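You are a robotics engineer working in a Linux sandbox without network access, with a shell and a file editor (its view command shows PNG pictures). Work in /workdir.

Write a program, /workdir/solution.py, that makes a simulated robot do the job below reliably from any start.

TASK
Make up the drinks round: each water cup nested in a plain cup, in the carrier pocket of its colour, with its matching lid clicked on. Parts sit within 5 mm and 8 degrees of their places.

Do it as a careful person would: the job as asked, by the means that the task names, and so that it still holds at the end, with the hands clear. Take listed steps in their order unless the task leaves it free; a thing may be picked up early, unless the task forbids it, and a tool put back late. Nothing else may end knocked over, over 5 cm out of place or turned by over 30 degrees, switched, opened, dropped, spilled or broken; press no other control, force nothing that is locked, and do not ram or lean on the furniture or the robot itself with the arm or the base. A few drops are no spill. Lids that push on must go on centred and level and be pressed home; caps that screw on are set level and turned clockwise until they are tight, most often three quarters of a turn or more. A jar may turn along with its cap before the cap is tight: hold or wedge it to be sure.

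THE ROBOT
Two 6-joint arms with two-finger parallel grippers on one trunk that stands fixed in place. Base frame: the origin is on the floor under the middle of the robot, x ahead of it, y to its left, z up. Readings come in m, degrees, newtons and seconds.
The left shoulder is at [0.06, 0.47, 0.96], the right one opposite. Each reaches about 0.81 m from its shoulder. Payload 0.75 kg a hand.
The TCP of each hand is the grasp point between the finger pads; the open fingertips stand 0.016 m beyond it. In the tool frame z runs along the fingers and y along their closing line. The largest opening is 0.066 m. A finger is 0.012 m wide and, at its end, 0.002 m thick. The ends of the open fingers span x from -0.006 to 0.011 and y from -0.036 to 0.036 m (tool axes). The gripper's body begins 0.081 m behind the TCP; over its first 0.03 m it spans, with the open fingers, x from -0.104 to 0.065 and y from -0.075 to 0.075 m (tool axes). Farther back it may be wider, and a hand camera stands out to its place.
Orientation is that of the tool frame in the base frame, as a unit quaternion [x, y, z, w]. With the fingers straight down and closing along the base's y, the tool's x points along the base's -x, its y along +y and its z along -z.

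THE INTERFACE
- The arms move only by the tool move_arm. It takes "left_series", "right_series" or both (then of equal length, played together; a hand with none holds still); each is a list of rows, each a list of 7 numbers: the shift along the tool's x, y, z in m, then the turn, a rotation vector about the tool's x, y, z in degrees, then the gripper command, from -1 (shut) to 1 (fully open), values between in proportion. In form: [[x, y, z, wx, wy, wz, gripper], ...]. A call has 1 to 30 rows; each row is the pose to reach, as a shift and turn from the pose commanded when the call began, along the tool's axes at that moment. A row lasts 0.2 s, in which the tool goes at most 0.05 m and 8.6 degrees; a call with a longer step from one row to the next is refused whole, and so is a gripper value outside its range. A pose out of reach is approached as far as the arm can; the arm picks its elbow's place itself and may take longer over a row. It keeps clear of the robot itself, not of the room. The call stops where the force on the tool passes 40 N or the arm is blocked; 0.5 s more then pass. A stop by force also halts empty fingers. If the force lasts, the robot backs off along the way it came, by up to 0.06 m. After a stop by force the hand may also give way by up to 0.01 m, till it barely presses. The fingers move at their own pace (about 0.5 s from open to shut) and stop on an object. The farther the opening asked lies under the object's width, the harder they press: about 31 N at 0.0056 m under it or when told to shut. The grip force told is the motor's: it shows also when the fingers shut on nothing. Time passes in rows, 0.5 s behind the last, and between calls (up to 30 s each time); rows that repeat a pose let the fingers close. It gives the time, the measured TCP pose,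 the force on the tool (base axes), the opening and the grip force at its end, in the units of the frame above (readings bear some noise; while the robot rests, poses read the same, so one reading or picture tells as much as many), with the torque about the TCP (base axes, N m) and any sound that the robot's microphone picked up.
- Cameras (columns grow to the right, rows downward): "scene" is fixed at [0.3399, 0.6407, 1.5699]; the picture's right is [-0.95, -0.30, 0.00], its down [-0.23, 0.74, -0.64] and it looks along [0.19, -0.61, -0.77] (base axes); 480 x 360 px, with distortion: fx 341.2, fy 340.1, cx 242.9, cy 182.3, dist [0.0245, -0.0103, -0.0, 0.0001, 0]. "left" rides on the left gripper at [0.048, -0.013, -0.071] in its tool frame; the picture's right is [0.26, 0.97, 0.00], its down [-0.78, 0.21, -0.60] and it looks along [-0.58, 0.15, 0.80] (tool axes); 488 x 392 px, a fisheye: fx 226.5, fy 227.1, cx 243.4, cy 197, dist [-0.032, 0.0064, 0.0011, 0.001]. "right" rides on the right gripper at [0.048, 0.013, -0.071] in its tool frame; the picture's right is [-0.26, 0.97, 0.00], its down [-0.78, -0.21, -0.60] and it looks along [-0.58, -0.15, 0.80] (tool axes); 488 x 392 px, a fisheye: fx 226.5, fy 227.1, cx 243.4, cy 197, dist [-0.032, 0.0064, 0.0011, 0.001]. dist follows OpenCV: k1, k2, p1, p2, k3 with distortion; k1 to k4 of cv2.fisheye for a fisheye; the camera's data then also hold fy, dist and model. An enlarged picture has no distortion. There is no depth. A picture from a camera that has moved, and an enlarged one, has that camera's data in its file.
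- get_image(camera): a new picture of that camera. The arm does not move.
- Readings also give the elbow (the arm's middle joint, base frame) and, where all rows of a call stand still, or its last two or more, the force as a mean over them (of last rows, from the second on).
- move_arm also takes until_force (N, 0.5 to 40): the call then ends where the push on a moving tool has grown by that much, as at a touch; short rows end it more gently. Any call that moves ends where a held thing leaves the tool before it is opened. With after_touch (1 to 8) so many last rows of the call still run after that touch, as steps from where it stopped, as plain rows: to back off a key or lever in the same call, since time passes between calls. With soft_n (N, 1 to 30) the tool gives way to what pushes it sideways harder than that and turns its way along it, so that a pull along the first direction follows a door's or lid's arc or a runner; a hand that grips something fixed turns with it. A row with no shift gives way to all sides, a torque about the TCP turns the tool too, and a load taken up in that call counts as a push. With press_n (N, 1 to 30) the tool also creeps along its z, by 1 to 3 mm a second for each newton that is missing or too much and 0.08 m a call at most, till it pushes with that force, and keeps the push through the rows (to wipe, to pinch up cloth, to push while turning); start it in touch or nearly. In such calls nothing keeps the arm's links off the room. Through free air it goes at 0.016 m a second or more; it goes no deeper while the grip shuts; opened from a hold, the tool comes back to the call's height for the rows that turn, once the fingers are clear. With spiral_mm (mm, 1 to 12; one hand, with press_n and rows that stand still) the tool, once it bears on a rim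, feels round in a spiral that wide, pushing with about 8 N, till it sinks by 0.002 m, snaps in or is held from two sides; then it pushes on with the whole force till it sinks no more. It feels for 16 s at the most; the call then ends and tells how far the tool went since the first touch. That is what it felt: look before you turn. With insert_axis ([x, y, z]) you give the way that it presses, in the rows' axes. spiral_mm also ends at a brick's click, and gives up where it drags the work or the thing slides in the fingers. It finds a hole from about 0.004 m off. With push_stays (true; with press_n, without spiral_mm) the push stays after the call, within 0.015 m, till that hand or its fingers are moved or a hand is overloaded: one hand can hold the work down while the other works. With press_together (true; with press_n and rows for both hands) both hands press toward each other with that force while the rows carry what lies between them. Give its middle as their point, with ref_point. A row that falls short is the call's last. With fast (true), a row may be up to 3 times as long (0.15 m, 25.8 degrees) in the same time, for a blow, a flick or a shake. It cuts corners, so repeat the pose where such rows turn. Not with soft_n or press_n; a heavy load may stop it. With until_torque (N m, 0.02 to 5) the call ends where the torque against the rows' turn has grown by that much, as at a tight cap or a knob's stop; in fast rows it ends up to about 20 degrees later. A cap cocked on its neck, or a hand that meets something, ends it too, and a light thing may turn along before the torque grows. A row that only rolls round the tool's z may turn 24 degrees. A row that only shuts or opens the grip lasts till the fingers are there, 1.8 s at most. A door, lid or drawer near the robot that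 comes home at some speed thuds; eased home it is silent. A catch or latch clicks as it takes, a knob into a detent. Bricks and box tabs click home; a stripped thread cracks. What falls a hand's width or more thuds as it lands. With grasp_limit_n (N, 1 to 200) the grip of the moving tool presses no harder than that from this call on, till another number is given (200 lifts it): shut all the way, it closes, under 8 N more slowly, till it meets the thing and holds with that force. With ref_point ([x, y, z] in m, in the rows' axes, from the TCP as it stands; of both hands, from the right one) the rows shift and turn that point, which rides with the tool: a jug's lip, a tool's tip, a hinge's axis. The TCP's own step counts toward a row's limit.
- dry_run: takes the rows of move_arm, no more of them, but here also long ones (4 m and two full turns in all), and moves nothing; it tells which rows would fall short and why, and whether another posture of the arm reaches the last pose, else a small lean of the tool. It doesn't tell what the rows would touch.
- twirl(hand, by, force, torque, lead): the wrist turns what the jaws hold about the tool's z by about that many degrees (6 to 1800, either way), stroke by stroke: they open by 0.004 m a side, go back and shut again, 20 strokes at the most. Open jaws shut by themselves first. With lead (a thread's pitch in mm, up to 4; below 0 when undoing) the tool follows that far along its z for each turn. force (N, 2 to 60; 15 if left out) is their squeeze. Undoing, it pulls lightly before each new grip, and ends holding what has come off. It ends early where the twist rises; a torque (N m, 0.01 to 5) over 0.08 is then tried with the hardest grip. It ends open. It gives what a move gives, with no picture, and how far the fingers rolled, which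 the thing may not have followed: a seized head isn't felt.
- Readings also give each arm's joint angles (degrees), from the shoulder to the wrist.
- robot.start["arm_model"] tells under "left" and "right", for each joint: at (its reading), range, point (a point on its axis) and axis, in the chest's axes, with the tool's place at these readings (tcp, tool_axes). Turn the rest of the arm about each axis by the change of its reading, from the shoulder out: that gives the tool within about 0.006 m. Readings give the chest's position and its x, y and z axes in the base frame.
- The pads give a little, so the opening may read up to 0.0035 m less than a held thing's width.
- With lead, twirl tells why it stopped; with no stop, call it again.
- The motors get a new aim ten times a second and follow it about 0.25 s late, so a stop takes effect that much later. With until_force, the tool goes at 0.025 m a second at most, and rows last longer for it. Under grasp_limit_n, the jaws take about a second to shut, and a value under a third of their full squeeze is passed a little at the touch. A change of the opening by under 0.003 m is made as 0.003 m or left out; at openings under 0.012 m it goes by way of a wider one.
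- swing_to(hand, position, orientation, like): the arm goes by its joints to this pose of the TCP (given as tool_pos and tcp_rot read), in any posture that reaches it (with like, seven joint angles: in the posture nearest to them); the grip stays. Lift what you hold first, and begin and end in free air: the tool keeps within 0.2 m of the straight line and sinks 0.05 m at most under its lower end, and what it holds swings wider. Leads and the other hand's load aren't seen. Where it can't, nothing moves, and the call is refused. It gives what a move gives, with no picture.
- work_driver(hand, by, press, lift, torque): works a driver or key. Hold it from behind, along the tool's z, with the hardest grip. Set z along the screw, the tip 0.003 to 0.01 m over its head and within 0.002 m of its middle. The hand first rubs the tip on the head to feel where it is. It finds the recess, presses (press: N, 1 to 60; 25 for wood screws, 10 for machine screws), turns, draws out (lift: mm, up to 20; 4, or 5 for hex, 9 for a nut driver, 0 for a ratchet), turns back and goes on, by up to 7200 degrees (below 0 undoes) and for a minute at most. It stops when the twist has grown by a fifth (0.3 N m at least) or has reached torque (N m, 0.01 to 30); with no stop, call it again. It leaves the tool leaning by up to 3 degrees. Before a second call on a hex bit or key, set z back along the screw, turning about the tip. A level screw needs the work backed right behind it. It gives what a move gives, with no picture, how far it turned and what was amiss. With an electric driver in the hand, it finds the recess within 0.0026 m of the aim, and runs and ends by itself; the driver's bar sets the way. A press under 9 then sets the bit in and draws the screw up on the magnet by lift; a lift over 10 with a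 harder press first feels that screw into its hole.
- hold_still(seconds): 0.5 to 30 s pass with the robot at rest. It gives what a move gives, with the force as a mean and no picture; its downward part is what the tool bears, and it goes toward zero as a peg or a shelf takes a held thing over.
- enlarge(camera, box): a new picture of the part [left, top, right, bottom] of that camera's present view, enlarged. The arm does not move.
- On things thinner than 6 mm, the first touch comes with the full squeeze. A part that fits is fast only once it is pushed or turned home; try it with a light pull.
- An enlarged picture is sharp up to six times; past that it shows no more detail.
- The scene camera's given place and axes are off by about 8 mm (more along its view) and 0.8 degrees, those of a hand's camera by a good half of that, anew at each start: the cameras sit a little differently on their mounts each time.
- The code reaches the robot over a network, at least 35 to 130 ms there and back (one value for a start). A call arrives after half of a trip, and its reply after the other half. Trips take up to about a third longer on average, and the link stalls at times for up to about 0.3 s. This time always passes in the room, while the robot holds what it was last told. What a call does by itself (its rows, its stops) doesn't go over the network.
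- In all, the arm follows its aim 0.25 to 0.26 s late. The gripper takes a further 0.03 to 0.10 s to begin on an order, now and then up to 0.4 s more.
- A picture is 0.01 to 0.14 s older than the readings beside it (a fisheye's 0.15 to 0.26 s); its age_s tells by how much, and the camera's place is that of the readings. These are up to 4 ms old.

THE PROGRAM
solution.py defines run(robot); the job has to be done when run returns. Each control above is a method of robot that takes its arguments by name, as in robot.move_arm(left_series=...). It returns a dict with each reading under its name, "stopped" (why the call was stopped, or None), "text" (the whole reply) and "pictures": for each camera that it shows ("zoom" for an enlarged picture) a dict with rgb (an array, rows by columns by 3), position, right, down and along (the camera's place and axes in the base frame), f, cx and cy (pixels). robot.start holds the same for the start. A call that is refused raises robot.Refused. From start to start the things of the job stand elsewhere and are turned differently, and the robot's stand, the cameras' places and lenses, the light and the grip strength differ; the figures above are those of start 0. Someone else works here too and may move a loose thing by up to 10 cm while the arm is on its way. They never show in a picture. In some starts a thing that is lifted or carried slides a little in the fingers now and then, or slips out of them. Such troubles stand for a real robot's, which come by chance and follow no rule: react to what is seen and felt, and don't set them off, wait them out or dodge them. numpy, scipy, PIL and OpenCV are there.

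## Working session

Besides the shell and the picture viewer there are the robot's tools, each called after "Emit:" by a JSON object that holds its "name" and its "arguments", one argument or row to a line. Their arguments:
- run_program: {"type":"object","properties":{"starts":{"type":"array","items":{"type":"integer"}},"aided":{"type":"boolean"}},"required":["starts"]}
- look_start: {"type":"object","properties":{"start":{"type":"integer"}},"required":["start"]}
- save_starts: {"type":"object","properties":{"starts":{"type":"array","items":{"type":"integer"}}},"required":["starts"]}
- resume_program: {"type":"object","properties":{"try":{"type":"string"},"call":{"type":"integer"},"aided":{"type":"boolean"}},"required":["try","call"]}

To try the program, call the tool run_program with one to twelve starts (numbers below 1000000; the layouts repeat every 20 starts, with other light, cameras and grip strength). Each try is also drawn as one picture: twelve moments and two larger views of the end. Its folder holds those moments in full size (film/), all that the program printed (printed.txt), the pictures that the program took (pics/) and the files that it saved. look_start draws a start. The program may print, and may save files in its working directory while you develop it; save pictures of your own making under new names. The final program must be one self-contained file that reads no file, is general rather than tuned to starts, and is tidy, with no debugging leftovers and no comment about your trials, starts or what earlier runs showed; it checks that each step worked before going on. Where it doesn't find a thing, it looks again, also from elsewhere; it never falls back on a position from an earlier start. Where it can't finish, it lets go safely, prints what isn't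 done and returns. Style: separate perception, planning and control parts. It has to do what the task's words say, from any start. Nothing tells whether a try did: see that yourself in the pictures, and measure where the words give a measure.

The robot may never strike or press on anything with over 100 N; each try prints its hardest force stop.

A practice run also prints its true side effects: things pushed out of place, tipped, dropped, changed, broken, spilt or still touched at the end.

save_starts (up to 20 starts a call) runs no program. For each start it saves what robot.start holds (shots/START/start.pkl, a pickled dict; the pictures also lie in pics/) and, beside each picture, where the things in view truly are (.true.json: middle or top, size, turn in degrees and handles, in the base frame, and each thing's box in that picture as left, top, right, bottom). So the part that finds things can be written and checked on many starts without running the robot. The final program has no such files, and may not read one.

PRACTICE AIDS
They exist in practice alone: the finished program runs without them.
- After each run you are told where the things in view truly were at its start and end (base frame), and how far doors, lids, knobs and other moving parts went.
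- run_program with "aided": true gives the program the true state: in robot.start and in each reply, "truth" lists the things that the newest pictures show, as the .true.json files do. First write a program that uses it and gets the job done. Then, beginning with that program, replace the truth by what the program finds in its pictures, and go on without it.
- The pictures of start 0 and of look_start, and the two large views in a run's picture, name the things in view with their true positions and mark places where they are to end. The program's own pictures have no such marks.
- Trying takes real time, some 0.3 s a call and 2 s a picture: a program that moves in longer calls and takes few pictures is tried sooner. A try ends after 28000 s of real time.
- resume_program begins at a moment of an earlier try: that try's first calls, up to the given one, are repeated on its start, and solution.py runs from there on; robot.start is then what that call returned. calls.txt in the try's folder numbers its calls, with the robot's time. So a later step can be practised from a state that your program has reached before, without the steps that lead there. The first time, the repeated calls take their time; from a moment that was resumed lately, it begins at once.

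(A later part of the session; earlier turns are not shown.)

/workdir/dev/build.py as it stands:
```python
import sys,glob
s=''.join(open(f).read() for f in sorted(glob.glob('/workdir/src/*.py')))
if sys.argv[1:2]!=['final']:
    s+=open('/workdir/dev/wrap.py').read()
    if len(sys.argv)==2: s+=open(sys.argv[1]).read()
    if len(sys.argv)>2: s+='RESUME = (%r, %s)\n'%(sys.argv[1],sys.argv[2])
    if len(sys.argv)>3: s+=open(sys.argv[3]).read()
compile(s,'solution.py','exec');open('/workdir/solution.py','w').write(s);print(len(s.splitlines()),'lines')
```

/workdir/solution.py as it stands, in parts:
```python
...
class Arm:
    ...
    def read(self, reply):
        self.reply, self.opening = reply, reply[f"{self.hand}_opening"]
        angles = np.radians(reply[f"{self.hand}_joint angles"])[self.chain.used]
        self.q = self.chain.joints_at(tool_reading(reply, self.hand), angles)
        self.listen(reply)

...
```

View /workdir/pics/m.png

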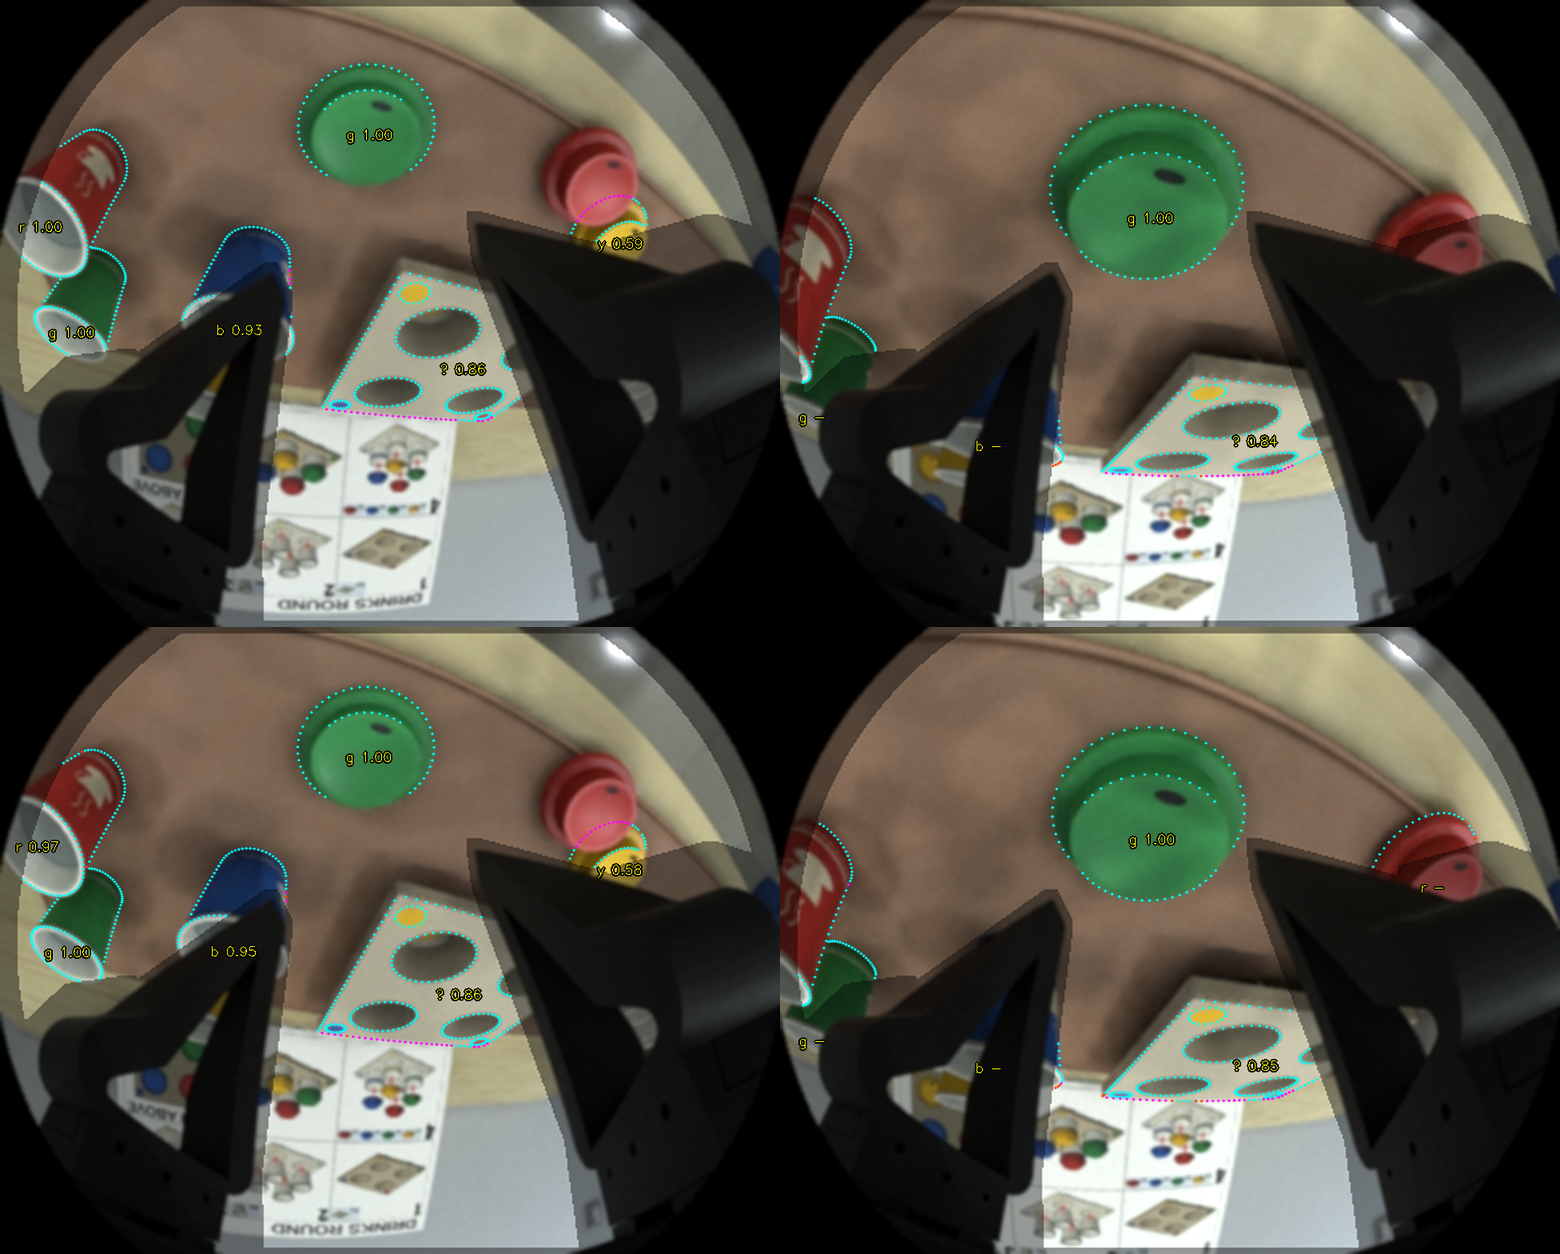

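```bash
cd /workdir && python3 dev/build.py final && wc -l solution.py && awk 'length>100' solution.py | head && python3 -c "import ast;ast.parse(open('solution.py').read())" && ls runs | tail -20
```

```text
1879 lines
1879 solution.py
034_start51
034_start55
034_start56
034_start59
034_start70
035_start10
035_start23
035_start30
035_start33
035_start34
035_start41
035_start45
035_start47
035_start48
035_start51
035_start55
035_start59
036_start45
037_start55
038_start0
```

```bash
cd /workdir && cat src/50_job.py
```

```text
# ======================================================================================
# The job: one transfer after another, each checked before the next begins
# ======================================================================================

# Places at which the carrier is looked for, and places around it at which the parts are.
FIRST_VIEWS = ((0.52, 0.02), (0.50, 0.12), (0.50, -0.1), (0.44, 0.0), (0.60, 0.0), (0.4, 0.15),
               (0.4, -0.15), (0.6, 0.15), (0.6, -0.15))
SURVEY = np.array([(-0.06, -0.28), (-0.15, -0.1), (-0.15, 0.1), (-0.06, 0.28), (-0.14, 0.36),
                   (0.04, 0.18), (0.04, -0.18), (-0.14, -0.36), (0.04, -0.38), (0.0, 0.0),
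                   (-0.2, 0.0), (0.04, 0.38)])
AROUND = np.array([(0.0, 0.0), (-0.07, 0.07), (-0.07, -0.07), (0.07, 0.0)])
# Tolerances across, in height and in lean.
ROUGH = np.array([0.0015, 0.004, 1.5 * DEG])
CLOSE = np.array([0.0012, 0.002, 1.5 * DEG])
EXACT = np.array([0.0008, 0.0015, 1.2 * DEG])
PRESS_FORCES = (2, 5, 8, 11, 14, 18)
MOST_STEPS, MOST_FAILURES = 100, 9  # in all, and for one part


class Job:
    def __init__(self, robot):
        self.troubles = (Setback, robot.Refused)
        self.scene = Scene({hand: Chain(robot.start, hand) for hand in HANDS})
        self.arms = {hand: Arm(robot, hand, self.scene.bodies[hand]) for hand in HANDS}
        self.out = set(HANDS)  # the hands that are not parked
        self.pick = None  # the transfer under way
        self.unfound = []  # the parts that the last survey left missing
        self.failures = np.zeros((len(CORNERS), len(LAYERS) + 1), int)  # by pocket and layer

    @property
    def holder(self):
        return next((arm for arm in self.arms.values() if arm.held), None)

    @property
    def missing(self):
        return self.scene.missing([self.holder.held] if self.holder else [])

    # ---- looking

    def look(self, arm):
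        view = arm.view()
        self.scene.begin(view)
        view.aim()
        if arm.held and not self.check_hold(arm, view):
            raise Setback(f"the {arm.held} is not in the fingers as it should be")
        self.scene.observe(view)

    def check_hold(self, arm, view):
        """Measure how the part lies in the fingers.  Returns whether it shows there."""
        thing = arm.held
        spread = np.r_[[0.003] * 3, 4 * DEG, 4 * DEG, 0.01 * DEG]
        starts = np.outer([0, -0.007, -0.014], UP)
        if not seek_thing(view.picture, thing, spread, self.scene.stacked, starts):
            return False
        if thing.kind == "lid":
            read_sip_hole(view.picture, thing, [])
        arm.grip = thing.pose.inverse() @ view.tool
        return True

    def sight(self, arm, mark):
        """Take a picture, and make sure that the thing `mark` is still where the map has it."""
        self.look(arm)
        if mark is None:
            return
        if mark not in self.scene.located:
            raise Setback(f"the {mark} has moved")
        if mark.match is not None and mark.match < DOUBTFUL:
            self.scene.forget(mark)
            raise Setback(f"the {mark} does not show where it should")

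    def look_at(self, hand, place):
        arm = self.use(hand)
        arm.grip = Pose([0, 0, 0])
        arm.travel(viewpoint(arm.chain, place))
        self.look(arm)

    def find_carrier(self):
        """Line both cameras up by the carrier.  Returns whether that has been done."""
        for hand, body in self.scene.bodies.items():
            for place in FIRST_VIEWS:
                if not body.aligned:
                    self.attempt(self.look_at, hand, place)
        return all(body.aligned for body in self.scene.bodies.values())

    def survey(self, shift=(0, 0)):
        """Look about till every part is on the map, first where parts were last seen."""
        scene = self.scene
        free = [arm for arm in self.arms.values() if not arm.held]
        places = [place[:2] + offset for offset in AROUND for place in scene.vacated[-3:]]
        for place in [*places, *(scene.carrier.pose.p[:2] + SURVEY + shift)]:
            if self.missing:
                arm = min(free, key=lambda arm: np.linalg.norm(arm.chain.shoulder[:2] - place))
                self.look_at(arm.hand, place)
        scene.vacated, self.unfound = [], self.missing

    # ---- moving

    def use(self, hand):
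        """Clear the way for one arm."""
        for other in self.out - {hand}:
            self.park(self.arms[other])
        self.out.add(hand)
        return self.arms[hand]

    def park(self, arm):
        if arm.held:
            tilt = math.acos(-arm.grip.R[2, 2])
        else:
            arm.grip, tilt = Pose([0, 0, 0]), 10 * DEG
        arm.travel(parking(arm.chain, tilt) @ arm.grip.inverse())
        self.out.discard(arm.hand)

    def hover(self, arm, goal):
        """Go over everything else to the place above `goal`."""
        arm.travel(Pose([*goal.p[:2], carrying_height(self.scene)], goal.R))

    def steer(self, arm, mark, goal, height, tolerance):
        """Bring the frame to `height` over `goal()`, which goes by the thing `mark`, and see
        that it is there."""
        for _ in range(4):
            aim = goal().shifted(height * UP)
            arm.settle(aim, tolerance)
            self.sight(arm, mark)
            seen = goal().shifted(height * UP)
            if np.linalg.norm(seen.p - aim.p) > 0.012:
                raise Setback(f"the {mark} has moved")
            if (arm.miss(seen) < 1.3 * tolerance).all():
                return
        if (arm.miss(seen) > 2.5 * tolerance).any():
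            raise Setback(f"the {arm.hand} hand does not come to rest over the {mark or 'tray'}")

    # ---- one transfer

    def take(self, pick):
        arm, thing, scene = self.use(pick.hand), pick.thing, self.scene
        arm.grip, arm.fingers, yaw = pick.grip, open_width(thing), thing.pose.yaw

        def goal():
            return Pose(thing.pose.p).spun(yaw)

        self.hover(arm, goal())
        scene.allow_slide(thing, 0.002)
        self.sight(arm, thing)
        grip = thing.pose.inverse() @ goal() @ pick.grip
        if not Planner(scene, thing, pick.pocket).allows(pick.hand, grip):
            raise Setback(f"the {thing} cannot be taken as planned")
        self.steer(arm, thing, goal, 0.024, ROUGH)
        self.steer(arm, thing, goal, 0, CLOSE)
        arm.set_fingers(*closing(thing))
        if not arm.gripping:
            scene.forget(thing)
            raise Setback(f"the fingers have missed the {thing}")
        pick.origin = goal()
        arm.grip = thing.pose.inverse() @ arm.body.tool(arm.q)[0]
        arm.held, thing.pinch = thing, arm.grip.R[:, 1]
        thing.squeeze = max(0, 1 - (arm.opening + PAD_GIVE) / thing.width)
        scene.remove(thing)
        arm.rise(carrying_height(scene))
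        self.look(arm)

    def deliver(self, pick):
        arm, thing, scene = self.use(pick.hand), pick.thing, self.scene
        placing = Planner(scene, thing, pick.pocket).placing(arm.hand, arm.grip)
        if placing is None:
            self.put_back(pick)
            raise Setback(f"the {thing} cannot be delivered as it is held")
        if placing.spot:
            self.set_down(arm, placing.spot.spun(placing.spin))
            return
        stack = scene.stacks[pick.pocket]
        layer, mark = len(stack), stack[-1] if stack else scene.carrier

        def goal():
            if len(stack) != layer:
                raise Setback(f"the {mark} does not sit in its place")
            return scene.seat(pick.pocket, layer).spun(placing.spin)

        self.hover(arm, goal())
        scene.allow_slide(scene.carrier, 0.002)
        self.sight(arm, mark)
        if thing.kind == "cup":
            self.nest(arm, mark, goal)
        else:
            self.press(arm, mark, goal)
        self.let_go(arm, goal(), stack)
        if thing not in stack:
            raise Setback(f"the {thing} does not sit in its place")

    def nest(self, arm, mark, goal):
        """Lower the held cup into the pocket or the cup `mark`."""
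        self.steer(arm, mark, goal, mark.top[2] - goal().p[2] + 0.008, ROUGH)
        down = goal().shifted(release_height(arm.held, arm.grip) * UP)
        arm.settle(down.shifted(0.005 * UP), ROUGH * [1.2, 0.75, 1])
        arm.lower(down)
        if (arm.miss(down) > 3 * CLOSE * [1.5, 1, 1]).any():
            raise Setback(f"the {arm.held} does not go into the {mark}")

    def press(self, arm, mark, goal):
        """Centre the held lid on the cup `mark`, and press harder and harder till it clicks."""
        clicks = arm.clicks
        outward = unit((goal().p - arm.chain.shoulder) * [1, 1, 0])  # a push draws the hand inward
        for forces in (PRESS_FORCES[:-1], PRESS_FORCES):
            self.steer(arm, mark, goal, 0.009, CLOSE)
            arm.settle(goal().shifted(0.0052 * UP + 0.001 * outward), EXACT)
            centred = arm.q
            for force in (*forces, 0):
                arm.push(centred, force)
                if arm.clicks > clicks:
                    arm.held.clicked = True
                    return
        raise Setback(f"the {arm.held} does not click")

    def set_down(self, arm, spot):
        """Stand the held part on the tray, from where it can be taken by another grip."""
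        self.hover(arm, spot)
        self.steer(arm, None, lambda: spot, 0.012, 2 * ROUGH)
        arm.settle(spot, ROUGH * [2, 0.4, 1])
        self.let_go(arm, spot)

    def put_back(self, pick):
        """Stand the held part where it was taken from."""
        arm = self.use(pick.hand)
        spot = Pose(pick.origin.p).spun((pick.origin @ pick.grip @ arm.grip.inverse()).yaw)
        self.hover(arm, spot)
        arm.reach(spot)
        self.let_go(arm, spot)

    def let_go(self, arm, pose, stack=None):
        thing, scene = arm.held, self.scene
        arm.release(open_width(thing))
        arm.held, thing.pose, thing.pinch = None, pose, np.zeros(3)
        scene.add(thing, scene.ON_TRAY if pose.p[2] < TRAY_Z + 0.002 else scene.IN_CARRIER)
        if stack is not None:
            stack.append(thing)
        arm.rise(carrying_height(scene))
        self.look(arm)

    # ---- the whole round

    def open_pockets(self):
        """The pockets to be filled next: one layer is finished before the next is begun."""
        layers = {pocket: len(stack) for pocket, stack in enumerate(self.scene.stacks)
                  if len(stack) in LAYERS and self.failures[pocket].max() < MOST_FAILURES}
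        return [pocket for pocket in layers if layers[pocket] == min(layers.values())]

    def step(self):
        """Do the next thing that is to be done.  Returns False when there is none."""
        if not self.find_carrier():
            return False
        if self.missing not in ([], self.unfound):
            self.survey()
        if "carrier" in self.missing:
            self.survey((0.04, 0.05))
            return "carrier" not in self.missing
        if self.holder:
            self.deliver(self.pick)
            self.pick = None
            return True
        pockets = self.open_pockets()
        self.pick = next_pick(self.scene, pockets)
        if self.pick:
            self.take(self.pick)
        elif pockets:
            self.failures[pockets] += MOST_FAILURES // 3
            self.survey(0.05 * ring(3)[self.failures[pockets].max() // 3 % 3, :2])
        return bool(pockets)

    def recover(self):
        """After a setback, bring the hands clear, with nothing in them that is not held well."""
        pick, scene = self.pick, self.scene
        for hand in sorted(self.out):
            arm = self.arms[hand]
            if pick and not arm.held and arm.fingers < open_width(pick.thing):
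                arm.set_fingers(open_width(pick.thing))
            arm.rise(carrying_height(scene))
            if arm.held and not (arm.gripping or self.check_hold(arm, arm.view())):
                scene.vacated.append(arm.frame.p)
                arm.held = None
        if pick:
            layer = len(scene.stacks[pick.pocket])
            self.failures[pick.pocket, layer] += 1
            if self.holder and (self.failures[pick.pocket, layer] % 3 == 0
                                or str(pick.thing) != str(scene.next_part(pick.pocket))):
                self.put_back(pick)

    def attempt(self, action, *arguments):
        """Run an action.  Returns its result, or the trouble that ended it."""
        try:
            return action(*arguments)
        except self.troubles as trouble:
            print(f"Setback: {trouble}")
            return trouble

    def carry_out(self):
        outcome = True
        for _ in range(MOST_STEPS):
            outcome = self.attempt(self.recover if isinstance(outcome, Exception) else self.step)
            if outcome is False:
                break
        self.withdraw()
        self.report()

    def withdraw(self):
        """Leave nothing in the hands, and take them away from the work."""
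        for _ in range(3):
            self.pick = self.pick if self.holder else None
            if self.holder:
                self.attempt(self.put_back, self.pick)
            outcomes = [self.attempt(self.recover)]
            outcomes += [self.attempt(self.park, self.arms[hand]) for hand in sorted(self.out)]
            if not self.holder and not any(outcomes):
                return

    def report(self):
        scene = self.scene
        if "carrier" in self.missing:
            print("Not done: the carrier was not found.")
            return
        undone = [f"the {part_of_stack(colour, layer)} of the {colour} pocket"
                  for pocket, (colour, stack) in enumerate(zip(scene.carrier.colour, scene.stacks))
                  for layer in LAYERS
                  if layer >= len(stack) or not scene.sits_in(stack[layer], pocket, layer)]
        print(f"Not done: {', '.join(undone)}." if undone else "The round is made up.")


def run(robot):
    Job(robot).carry_out()
```

Emit:
{"name": "run_program", "arguments": {
  "starts": [63,64,65,66,67,68,69,71,72,73,74,76]
}}

```text
start 63: the program ran to its end; ended at 589 s after 339 calls; force stops 0; side effects: none; picture: runs/039_start63/film.png
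truly, at the start (base frame, m): cup carrier middle [0.532, -0.056, 0.771], turned -91.0 degrees; plain cup middle [0.616, 0.184, 0.786], turned 170.0 degrees; water cup middle [0.405, -0.352, 0.786], turned 26.0 degrees; plain cup middle [0.612, 0.278, 0.786], turned 62.0 degrees; water cup middle [0.469, -0.254, 0.786], turned 37.0 degrees; plain cup middle [0.498, 0.191, 0.786], turned 40.0 degrees; water cup middle [0.58, -0.367, 0.786], turned -64.0 degrees; plain cup middle [0.383, 0.27, 0.786], turned -35.0 degrees; water cup middle [0.603, -0.269, 0.786], turned -153.0 degrees; cup lid middle [0.378, -0.097, 0.763], turned -91.0 degrees; cup lid middle [0.382, 0.083, 0.763], turned -91.0 degrees; cup lid middle [0.375, -0.187, 0.763], turned -91.0 degrees; cup lid middle [0.38, -0.007, 0.763], turned -91.0 degrees; drinks tray middle [0.487, -0.055, 0.754], turned -91.0 degrees
truly, at the end (base frame, m): cup carrier middle [0.531, -0.056, 0.771], turned -91.0 degrees; plain cup middle [0.486, -0.009, 0.79], turned 152.0 degrees; water cup middle [0.578, -0.012, 0.803], turned 49.0 degrees; plain cup middle [0.578, -0.012, 0.79], turned 31.0 degrees; water cup middle [0.576, -0.104, 0.803], turned 33.0 degrees; plain cup middle [0.576, -0.104, 0.79], turned 15.0 degrees; water cup middle [0.486, -0.009, 0.802], turned -28.0 degrees; plain cup middle [0.484, -0.102, 0.79], turned -51.0 degrees; water cup middle [0.484, -0.102, 0.804], turned -138.0 degrees; cup lid middle [0.578, -0.012, 0.839], turned -94.0 degrees; cup lid middle [0.576, -0.104, 0.838], turned -92.0 degrees; cup lid middle [0.486, -0.009, 0.838], turned -90.0 degrees; cup lid middle [0.484, -0.102, 0.839], turned -91.0 degrees
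Setback: the plain cup is not in the fingers as it should be
Setback: the right arm was stopped: right hand out of reach, approached as far as the arm can
The round is made up.

start 64: the program ran to its end; ended at 981 s after 549 calls; force stops 0; side effects: spilled 8 ml or g; something was spilt; picture: runs/039_start64/film.png
truly, at the start (base frame, m): cup carrier middle [0.548, 0.013, 0.771], turned -90.0 degrees; plain cup middle [0.604, 0.187, 0.786], turned 77.0 degrees; water cup middle [0.422, -0.262, 0.786], turned 173.0 degrees; plain cup middle [0.544, 0.291, 0.786], turned -124.0 degrees; water cup middle [0.457, -0.186, 0.786], turned -90.0 degrees; plain cup middle [0.484, 0.167, 0.786], turned 2.0 degrees; water cup middle [0.574, -0.319, 0.786], turned 125.0 degrees; plain cup middle [0.392, 0.344, 0.786], turned 50.0 degrees; water cup middle [0.631, -0.138, 0.786], turned -178.0 degrees; cup lid middle [0.395, -0.031, 0.763], turned -90.0 degrees; cup lid middle [0.386, 0.188, 0.763], turned -67.0 degrees; cup lid middle [0.394, -0.121, 0.763], turned -90.0 degrees; cup lid middle [0.395, 0.059, 0.763], turned -90.0 degrees; drinks tray middle [0.503, 0.013, 0.754], turned -90.0 degrees
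truly, at the end (base frame, m): cup carrier middle [0.549, 0.014, 0.771], turned -90.0 degrees; plain cup middle [0.595, 0.06, 0.79], turned 71.0 degrees; water cup middle [0.595, 0.06, 0.804], turned -179.0 degrees; plain cup middle [0.502, 0.061, 0.79], turned -148.0 degrees; water cup middle [0.596, -0.03, 0.803], turned -97.0 degrees; plain cup middle [0.577, -0.335, 0.788], turned -84.0 degrees; water cup middle [0.502, 0.061, 0.802], turned 158.0 degrees; plain cup middle [0.596, -0.03, 0.79], turned 29.0 degrees; water cup middle [0.577, -0.333, 0.801], turned 151.0 degrees; cup lid middle [0.595, 0.06, 0.839], turned -95.0 degrees; cup lid middle [0.596, -0.03, 0.838], turned -93.0 degrees; cup lid middle [0.502, 0.061, 0.837], turned -90.0 degrees; cup lid middle [0.551, -0.156, 0.763], turned -94.0 degrees
Setback: the yellow lid has moved
Setback: the right arm was stopped: stopped in row 8 (right hand): the held thing left the tool; the commanded pose is now the measured one
Setback: the plain cup does not sit in its place
Setback: the right arm was stopped: stopped in row 8 (right hand): the held thing left the tool; the commanded pose is now the measured one
Setback: the right hand does not come to rest over the carrier
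Setback: the right arm cannot reach that far
Setback: the right arm was stopped: stopped in row 18 (right hand): the held thing left the tool; the commanded pose is now the measured one
Setback: the plain cup has moved
Not done: the plain cup of the yellow pocket, the yellow water cup of the yellow pocket, the yellow lid of the yellow pocket.

start 65: the program ran to its end; ended at 614 s after 347 calls; force stops 0; side effects: none; picture: runs/039_start65/film.png
truly, at the start (base frame, m): cup carrier middle [0.482, -0.074, 0.771], turned -92.0 degrees; plain cup middle [0.543, 0.145, 0.786], turned -75.0 degrees; water cup middle [0.332, -0.371, 0.786], turned -166.0 degrees; plain cup middle [0.423, 0.253, 0.786], turned 167.0 degrees; water cup middle [0.426, -0.334, 0.786], turned -39.0 degrees; plain cup middle [0.455, 0.148, 0.786], turned -107.0 degrees; water cup middle [0.54, -0.407, 0.786], turned -12.0 degrees; plain cup middle [0.34, 0.229, 0.786], turned 178.0 degrees; water cup middle [0.503, -0.226, 0.786], turned 93.0 degrees; cup lid middle [0.328, -0.113, 0.763], turned -92.0 degrees; cup lid middle [0.334, 0.067, 0.763], turned -92.0 degrees; cup lid middle [0.313, -0.278, 0.763], turned -92.0 degrees; cup lid middle [0.331, -0.023, 0.763], turned -92.0 degrees; drinks tray middle [0.437, -0.072, 0.754], turned -92.0 degrees
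truly, at the end (base frame, m): cup carrier middle [0.482, -0.074, 0.771], turned -92.0 degrees; plain cup middle [0.53, -0.031, 0.79], turned -83.0 degrees; water cup middle [0.53, -0.031, 0.804], turned -139.0 degrees; plain cup middle [0.434, -0.12, 0.79], turned 141.0 degrees; water cup middle [0.526, -0.123, 0.802], turned -14.0 degrees; plain cup middle [0.437, -0.028, 0.79], turned -119.0 degrees; water cup middle [0.437, -0.028, 0.803], turned 25.0 degrees; plain cup middle [0.526, -0.123, 0.79], turned 148.0 degrees; water cup middle [0.434, -0.12, 0.802], turned 105.0 degrees; cup lid middle [0.53, -0.031, 0.839], turned -89.0 degrees; cup lid middle [0.526, -0.123, 0.838], turned -89.0 degrees; cup lid middle [0.437, -0.028, 0.838], turned -92.0 degrees; cup lid middle [0.434, -0.12, 0.837], turned -93.0 degrees
Setback: the plain cup has moved
The round is made up.

start 66: the program ran to its end; ended at 544 s after 316 calls; force stops 0; side effects: none; picture: runs/039_start66/film.png
truly, at the start (base frame, m): cup carrier middle [0.49, -0.069, 0.771], turned -89.0 degrees; plain cup middle [0.52, 0.081, 0.786], turned -142.0 degrees; water cup middle [0.404, -0.375, 0.786], turned -89.0 degrees; plain cup middle [0.477, 0.27, 0.786], turned -93.0 degrees; water cup middle [0.318, -0.367, 0.786], turned 80.0 degrees; plain cup middle [0.397, 0.13, 0.786], turned -89.0 degrees; water cup middle [0.582, -0.385, 0.786], turned -45.0 degrees; plain cup middle [0.309, 0.17, 0.786], turned 94.0 degrees; water cup middle [0.568, -0.258, 0.786], turned -124.0 degrees; cup lid middle [0.337, -0.116, 0.763], turned -89.0 degrees; cup lid middle [0.335, 0.064, 0.763], turned -89.0 degrees; cup lid middle [0.424, -0.261, 0.763], turned 43.0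 degrees; cup lid middle [0.336, -0.026, 0.763], turned -89.0 degrees; drinks tray middle [0.445, -0.069, 0.754], turned -89.0 degrees; drinks leaflet middle [0.726, -0.038, 0.883], turned -89.0 degrees
truly, at the end (base frame, m): cup carrier middle [0.49, -0.069, 0.771], turned -89.0 degrees; plain cup middle [0.443, -0.024, 0.79], turned -153.0 degrees; water cup middle [0.536, -0.024, 0.803], turned -57.0 degrees; plain cup middle [0.444, -0.116, 0.79], turned -130.0 degrees; water cup middle [0.536, -0.116, 0.803], turned 86.0 degrees; plain cup middle [0.536, -0.116, 0.79], turned -112.0 degrees; water cup middle [0.443, -0.024, 0.803], turned -9.0 degrees; plain cup middle [0.536, -0.024, 0.79], turned 69.0 degrees; water cup middle [0.444, -0.116, 0.802], turned -112.0 degrees; cup lid middle [0.536, -0.024, 0.838], turned -88.0 degrees; cup lid middle [0.536, -0.116, 0.838], turned -90.0 degrees; cup lid middle [0.443, -0.024, 0.839], turned -90.0 degrees; cup lid middle [0.444, -0.116, 0.838], turned -89.0 degrees
The round is made up.

start 67: the program ran to its end; ended at 676 s after 379 calls; force stops 0; side effects: none; picture: runs/039_start67/film.png
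truly, at the start (base frame, m): cup carrier middle [0.535, -0.115, 0.771], turned -91.0 degrees; plain cup middle [0.568, 0.085, 0.786], turned -91.0 degrees; water cup middle [0.43, -0.445, 0.786], turned 93.0 degrees; plain cup middle [0.593, 0.22, 0.786], turned -140.0 degrees; water cup middle [0.377, -0.346, 0.786], turned -26.0 degrees; plain cup middle [0.383, 0.104, 0.786], turned 11.0 degrees; water cup middle [0.533, -0.397, 0.786], turned -177.0 degrees; plain cup middle [0.389, 0.223, 0.786], turned -34.0 degrees; water cup middle [0.556, -0.283, 0.786], turned 80.0 degrees; cup lid middle [0.381, -0.158, 0.763], turned -91.0 degrees; cup lid middle [0.384, 0.022, 0.763], turned -91.0 degrees; cup lid middle [0.38, -0.248, 0.763], turned -91.0 degrees; cup lid middle [0.382, -0.068, 0.763], turned -91.0 degrees; drinks tray middle [0.49, -0.114, 0.754], turned -91.0 degrees
truly, at the end (base frame, m): cup carrier middle [0.535, -0.115, 0.771], turned -91.0 degrees; plain cup middle [0.49, -0.068, 0.79], turned -99.0 degrees; water cup middle [0.58, -0.069, 0.805], turned 125.0 degrees; plain cup middle [0.487, -0.16, 0.79], turned -174.0 degrees; water cup middle [0.582, -0.16, 0.79], turned -18.0 degrees; plain cup middle [0.58, -0.069, 0.79], turned -15.0 degrees; water cup middle [0.49, -0.068, 0.805], turned -142.0 degrees; plain cup middle [0.389, 0.223, 0.786], turned -34.0 degrees; water cup middle [0.487, -0.16, 0.802], turned 96.0 degrees; cup lid middle [0.58, -0.069, 0.84], turned -88.0 degrees; cup lid middle [0.384, 0.022, 0.763], turned -91.0 degrees; cup lid middle [0.49, -0.068, 0.84], turned -89.0 degrees; cup lid middle [0.487, -0.16, 0.837], turned -91.0 degrees; drinks tray middle [0.49, -0.114, 0.754], turned -91.0 degrees
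Setback: the right arm was stopped: stopped in row 11 (right hand): the held thing left the tool; the commanded pose is now the measured one
Not done: the blue water cup of the blue pocket, the blue lid of the blue pocket.

start 68: the program ran to its end; ended at 657 s after 367 calls; force stops 0; side effects: none; picture: runs/039_start68/film.png
truly, at the start (base frame, m): cup carrier middle [0.532, -0.083, 0.771], turned -91.0 degrees; plain cup middle [0.589, 0.095, 0.786], turned 1.0 degrees; water cup middle [0.349, -0.354, 0.786], turned 106.0 degrees; plain cup middle [0.561, 0.235, 0.786], turned 75.0 degrees; water cup middle [0.517, -0.388, 0.786], turned -96.0 degrees; plain cup middle [0.446, 0.118, 0.786], turned -91.0 degrees; water cup middle [0.614, -0.384, 0.786], turned -63.0 degrees; plain cup middle [0.465, 0.239, 0.786], turned -42.0 degrees; water cup middle [0.612, -0.23, 0.786], turned -86.0 degrees; cup lid middle [0.378, -0.125, 0.763], turned -91.0 degrees; cup lid middle [0.382, 0.055, 0.763], turned -91.0 degrees; cup lid middle [0.376, -0.215, 0.763], turned -91.0 degrees; cup lid middle [0.38, -0.035, 0.763], turned -91.0 degrees; drinks tray middle [0.487, -0.082, 0.754], turned -91.0 degrees
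truly, at the end (base frame, m): cup carrier middle [0.532, -0.083, 0.771], turned -91.0 degrees; plain cup middle [0.485, -0.037, 0.79], turned -10.0 degrees; water cup middle [0.577, -0.036, 0.803], turned 116.0 degrees; plain cup middle [0.577, -0.131, 0.79], turned 35.0 degrees; water cup middle [0.577, -0.131, 0.802], turned -73.0 degrees; plain cup middle [0.577, -0.036, 0.79], turned -118.0 degrees; water cup middle [0.485, -0.037, 0.802], turned -28.0 degrees; plain cup middle [0.486, -0.13, 0.79], turned -87.0 degrees; water cup middle [0.486, -0.13, 0.802], turned -69.0 degrees; cup lid middle [0.577, -0.036, 0.838], turned -90.0 degrees; cup lid middle [0.577, -0.131, 0.838], turned -91.0 degrees; cup lid middle [0.485, -0.037, 0.838], turned -91.0 degrees; cup lid middle [0.486, -0.13, 0.838], turned -92.0 degrees
Setback: the plain cup has moved
The round is made up.

start 69: the program ran to its end; ended at 510 s after 282 calls; force stops 0; side effects: none; picture: runs/039_start69/film.png
truly, at the start (base frame, m): cup carrier middle [0.496, 0.0, 0.771], turned -89.0 degrees; plain cup middle [0.556, 0.155, 0.786], turned 44.0 degrees; water cup middle [0.325, -0.249, 0.786], turned -165.0 degrees; plain cup middle [0.554, 0.301, 0.786], turned -19.0 degrees; water cup middle [0.409, -0.201, 0.786], turned -89.0 degrees; plain cup middle [0.422, 0.229, 0.786], turned 93.0 degrees; water cup middle [0.548, -0.278, 0.786], turned -16.0 degrees; plain cup middle [0.324, 0.304, 0.786], turned -147.0 degrees; water cup middle [0.506, -0.167, 0.786], turned -5.0 degrees; cup lid middle [0.343, -0.047, 0.763], turned -89.0 degrees; cup lid middle [0.34, 0.133, 0.763], turned -89.0 degrees; cup lid middle [0.345, -0.137, 0.763], turned -89.0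 degrees; cup lid middle [0.342, 0.043, 0.763], turned -89.0 degrees; drinks tray middle [0.451, -0.001, 0.754], turned -89.0 degrees
truly, at the end (base frame, m): cup carrier middle [0.495, 0.0, 0.771], turned -89.0 degrees; plain cup middle [0.542, -0.046, 0.79], turned 26.0 degrees; plain cup middle [0.54, 0.046, 0.79], turned -44.0 degrees; water cup middle [0.542, -0.046, 0.803], turned -82.0 degrees; plain cup middle [0.448, 0.044, 0.79], turned 84.0 degrees; water cup middle [0.448, 0.044, 0.802], turned 12.0 degrees; plain cup middle [0.449, -0.048, 0.79], turned -170.0 degrees; water cup middle [0.449, -0.048, 0.802], turned 10.0 degrees; cup lid middle [0.54, 0.046, 0.838], turned -89.0 degrees; cup lid middle [0.542, -0.046, 0.838], turned -89.0 degrees; cup lid middle [0.448, 0.044, 0.838], turned -88.0 degrees; cup lid middle [0.449, -0.048, 0.837], turned -89.0 degrees
The round is made up.

start 71: the program ran to its end; ended at 800 s after 460 calls; force stops 0; side effects: none; picture: runs/039_start71/film.png
truly, at the start (base frame, m): cup carrier middle [0.587, -0.072, 0.771], turned -90.0 degrees; plain cup middle [0.67, 0.08, 0.786], turned 10.0 degrees; water cup middle [0.453, -0.394, 0.786], turned 77.0 degrees; plain cup middle [0.674, 0.258, 0.786], turned 98.0 degrees; water cup middle [0.54, -0.236, 0.786], turned -11.0 degrees; plain cup middle [0.541, 0.126, 0.786], turned -90.0 degrees; water cup middle [0.598, -0.356, 0.786], turned -55.0 degrees; plain cup middle [0.411, 0.169, 0.786], turned 128.0 degrees; water cup middle [0.643, -0.256, 0.786], turned -22.0 degrees; cup lid middle [0.434, -0.118, 0.763], turned -90.0 degrees; cup lid middle [0.433, 0.062, 0.763], turned -90.0 degrees; cup lid middle [0.422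, -0.27, 0.763], turned 84.0 degrees; cup lid middle [0.434, -0.028, 0.763], turned -90.0 degrees; drinks tray middle [0.542, -0.072, 0.754], turned -90.0 degrees
truly, at the end (base frame, m): cup carrier middle [0.587, -0.072, 0.771], turned -90.0 degrees; plain cup middle [0.542, -0.118, 0.79], turned -25.0 degrees; water cup middle [0.633, -0.025, 0.803], turned 105.0 degrees; plain cup middle [0.54, -0.028, 0.79], turned 77.0 degrees; water cup middle [0.633, -0.119, 0.803], turned -6.0 degrees; plain cup middle [0.633, -0.119, 0.79], turned -114.0 degrees; water cup middle [0.54, -0.028, 0.804], turned -29.0 degrees; plain cup middle [0.633, -0.025, 0.79], turned 105.0 degrees; water cup middle [0.542, -0.118, 0.802], turned -7.0 degrees; cup lid middle [0.633, -0.025, 0.838], turned -90.0 degrees; cup lid middle [0.633, -0.119, 0.838], turned -89.0 degrees; cup lid middle [0.54, -0.028, 0.84], turned -91.0 degrees; cup lid middle [0.542, -0.118, 0.837], turned -91.0 degrees
Setback: the fingers have missed the plain cup
Setback: something is in the way of the left hand
Setback: the plain cup is not in the fingers as it should be
Setback: the right arm was stopped: stopped in row 7 (right hand): the held thing left the tool; the commanded pose is now the measured one
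The round is made up.

start 72: the program ran to its end; ended at 544 s after 310 calls; force stops 0; side effects: none; picture: runs/039_start72/film.png
truly, at the start (base frame, m): cup carrier middle [0.488, 0.05, 0.771], turned -174.0 degrees; plain cup middle [0.522, 0.255, 0.786], turned 108.0 degrees; water cup middle [0.347, -0.252, 0.786], turned 41.0 degrees; plain cup middle [0.422, 0.335, 0.786], turned -14.0 degrees; water cup middle [0.397, -0.164, 0.786], turned -91.0 degrees; plain cup middle [0.402, 0.236, 0.786], turned -91.0 degrees; water cup middle [0.574, -0.266, 0.786], turned 138.0 degrees; plain cup middle [0.336, 0.316, 0.786], turned -84.0 degrees; water cup middle [0.528, -0.139, 0.786], turned 46.0 degrees; cup lid middle [0.336, -0.008, 0.763], turned -91.0 degrees; cup lid middle [0.338, 0.172, 0.763], turned -91.0 degrees; cup lid middle [0.335, -0.098, 0.763], turned -91.0 degrees; cup lid middle [0.337, 0.082, 0.763], turned -91.0 degrees; drinks tray middle [0.444, 0.036, 0.754], turned -91.0 degrees
truly, at the end (base frame, m): cup carrier middle [0.487, 0.05, 0.771], turned -174.0 degrees; plain cup middle [0.539, 0.011, 0.79], turned 87.0 degrees; water cup middle [0.539, 0.011, 0.803], turned 51.0 degrees; plain cup middle [0.528, 0.103, 0.79], turned -38.0 degrees; water cup middle [0.447, 0.001, 0.803], turned -77.0 degrees; plain cup middle [0.447, 0.001, 0.79], turned -113.0 degrees; water cup middle [0.528, 0.103, 0.805], turned 168.0 degrees; plain cup middle [0.436, 0.092, 0.79], turned -103.0 degrees; water cup middle [0.436, 0.092, 0.804], turned 72.0 degrees; cup lid middle [0.539, 0.011, 0.838], turned -176.0 degrees; cup lid middle [0.447, 0.001, 0.838], turned -175.0 degrees; cup lid middle [0.528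, 0.103, 0.841], turned -175.0 degrees; cup lid middle [0.436, 0.092, 0.84], turned -176.0 degrees
Setback: the plain cup is not in the fingers as it should be
The round is made up.

start 73: the program ran to its end; ended at 468 s after 269 calls; force stops 0; side effects: none; picture: runs/039_start73/film.png
truly, at the start (base frame, m): cup carrier middle [0.49, 0.04, 0.771], turned -90.0 degrees; plain cup middle [0.549, 0.217, 0.786], turned -11.0 degrees; water cup middle [0.414, -0.289, 0.786], turned 127.0 degrees; plain cup middle [0.555, 0.354, 0.786], turned -116.0 degrees; water cup middle [0.43, -0.179, 0.786], turned -172.0 degrees; plain cup middle [0.424, 0.21, 0.786], turned 71.0 degrees; water cup middle [0.576, -0.274, 0.786], turned -50.0 degrees; plain cup middle [0.36, 0.306, 0.786], turned 127.0 degrees; water cup middle [0.544, -0.123, 0.786], turned 146.0 degrees; cup lid middle [0.337, -0.006, 0.763], turned -90.0 degrees; cup lid middle [0.322, 0.197, 0.763], turned -128.0 degrees; cup lid middle [0.324, -0.138, 0.763], turned -144.0 degrees; cup lid middle [0.337, 0.084, 0.763], turned -90.0 degrees; drinks tray middle [0.445, 0.04, 0.754], turned -90.0 degrees
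truly, at the end (base frame, m): cup carrier middle [0.49, 0.041, 0.771], turned -90.0 degrees; plain cup middle [0.536, -0.003, 0.79], turned -27.0 degrees; water cup middle [0.534, 0.087, 0.803], turned 145.0 degrees; plain cup middle [0.534, 0.087, 0.79], turned -143.0 degrees; water cup middle [0.536, -0.003, 0.803], turned -171.0 degrees; plain cup middle [0.444, -0.004, 0.79], turned 51.0 degrees; water cup middle [0.442, 0.087, 0.801], turned -15.0 degrees; plain cup middle [0.442, 0.087, 0.79], turned 110.0 degrees; water cup middle [0.444, -0.004, 0.802], turned 159.0 degrees; cup lid middle [0.534, 0.087, 0.838], turned -90.0 degrees; cup lid middle [0.536, -0.003, 0.838], turned -92.0 degrees; cup lid middle [0.442, 0.087, 0.837], turned -91.0 degrees; cup lid middle [0.444, -0.004, 0.838], turned -90.0 degrees
The round is made up.

start 74: the program ran to its end; ended at 513 s after 291 calls; force stops 0; side effects: none; picture: runs/039_start74/film.png
truly, at the start (base frame, m): cup carrier middle [0.487, 0.015, 0.771], turned -91.0 degrees; plain cup middle [0.512, 0.178, 0.786], turned 167.0 degrees; water cup middle [0.306, -0.217, 0.786], turned -156.0 degrees; plain cup middle [0.502, 0.358, 0.786], turned 133.0 degrees; water cup middle [0.418, -0.154, 0.786], turned 165.0 degrees; plain cup middle [0.319, 0.298, 0.786], turned -172.0 degrees; water cup middle [0.474, -0.296, 0.786], turned -95.0 degrees; plain cup middle [0.401, 0.322, 0.786], turned -91.0 degrees; water cup middle [0.552, -0.184, 0.786], turned 99.0 degrees; cup lid middle [0.327, -0.037, 0.763], turned -1.0 degrees; cup lid middle [0.336, 0.152, 0.763], turned -91.0 degrees; cup lid middle [0.332, -0.118, 0.763], turned -91.0 degrees; cup lid middle [0.334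, 0.062, 0.763], turned -91.0 degrees; drinks tray middle [0.442, 0.016, 0.754], turned -91.0 degrees
truly, at the end (base frame, m): cup carrier middle [0.486, 0.016, 0.771], turned -91.0 degrees; plain cup middle [0.531, -0.033, 0.79], turned 154.0 degrees; water cup middle [0.534, 0.062, 0.803], turned -151.0 degrees; plain cup middle [0.534, 0.062, 0.79], turned 101.0 degrees; water cup middle [0.531, -0.033, 0.803], turned 172.0 degrees; plain cup middle [0.44, 0.063, 0.79], turned 176.0 degrees; plain cup middle [0.439, -0.031, 0.79], turned -129.0 degrees; water cup middle [0.439, -0.031, 0.803], turned 122.0 degrees; cup lid middle [0.534, 0.062, 0.839], turned -92.0 degrees; cup lid middle [0.531, -0.033, 0.838], turned -92.0 degrees; cup lid middle [0.44, 0.063, 0.837], turned -92.0 degrees; cup lid middle [0.439, -0.031, 0.839], turned -89.0 degrees
The round is made up.

start 76: the program ran to its end; ended at 652 s after 368 calls; force stops 0; side effects: none; picture: runs/039_start76/film.png
truly, at the start (base frame, m): cup carrier middle [0.481, 0.149, 0.771], turned 180.0 degrees; plain cup middle [0.509, 0.291, 0.786], turned -89.0 degrees; water cup middle [0.339, -0.141, 0.786], turned 140.0 degrees; plain cup middle [0.543, 0.409, 0.786], turned 122.0 degrees; water cup middle [0.455, -0.097, 0.786], turned -7.0 degrees; plain cup middle [0.356, 0.326, 0.786], turned 150.0 degrees; water cup middle [0.439, -0.252, 0.786], turned 131.0 degrees; plain cup middle [0.383, 0.416, 0.786], turned 99.0 degrees; water cup middle [0.544, -0.09, 0.786], turned 122.0 degrees; cup lid middle [0.331, 0.042, 0.763], turned -89.0 degrees; cup lid middle [0.327, 0.222, 0.763], turned -89.0 degrees; cup lid middle [0.333, -0.048, 0.763], turned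 -89.0 degrees; cup lid middle [0.329, 0.132, 0.763], turned -89.0 degrees; drinks tray middle [0.438, 0.089, 0.754], turned -89.0 degrees
truly, at the end (base frame, m): cup carrier middle [0.481, 0.149, 0.771], turned 179.0 degrees; plain cup middle [0.528, 0.196, 0.79], turned -97.0 degrees; water cup middle [0.527, 0.104, 0.804], turned 173.0 degrees; plain cup middle [0.527, 0.104, 0.79], turned 85.0 degrees; water cup middle [0.434, 0.103, 0.803], turned -2.0 degrees; plain cup middle [0.436, 0.197, 0.79], turned 133.0 degrees; water cup middle [0.528, 0.196, 0.803], turned 173.0 degrees; plain cup middle [0.434, 0.103, 0.79], turned 70.0 degrees; water cup middle [0.436, 0.197, 0.802], turned 79.0 degrees; cup lid middle [0.527, 0.104, 0.84], turned -179.0 degrees; cup lid middle [0.434, 0.103, 0.838], turned 177.0 degrees; cup lid middle [0.528, 0.196, 0.838], turned -180.0 degrees; cup lid middle [0.436, 0.197, 0.838], turned -170.0 degrees; drinks tray middle [0.438, 0.089, 0.754], turned -89.0 degrees
Setback: the fingers have missed the plain cup
Setback: the plain cup is not in the fingers as it should be
Setback: the fingers have missed the plain cup
Setback: the fingers have missed the plain cup
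Setback: the fingers have missed the plain cup
The round is made up.
```

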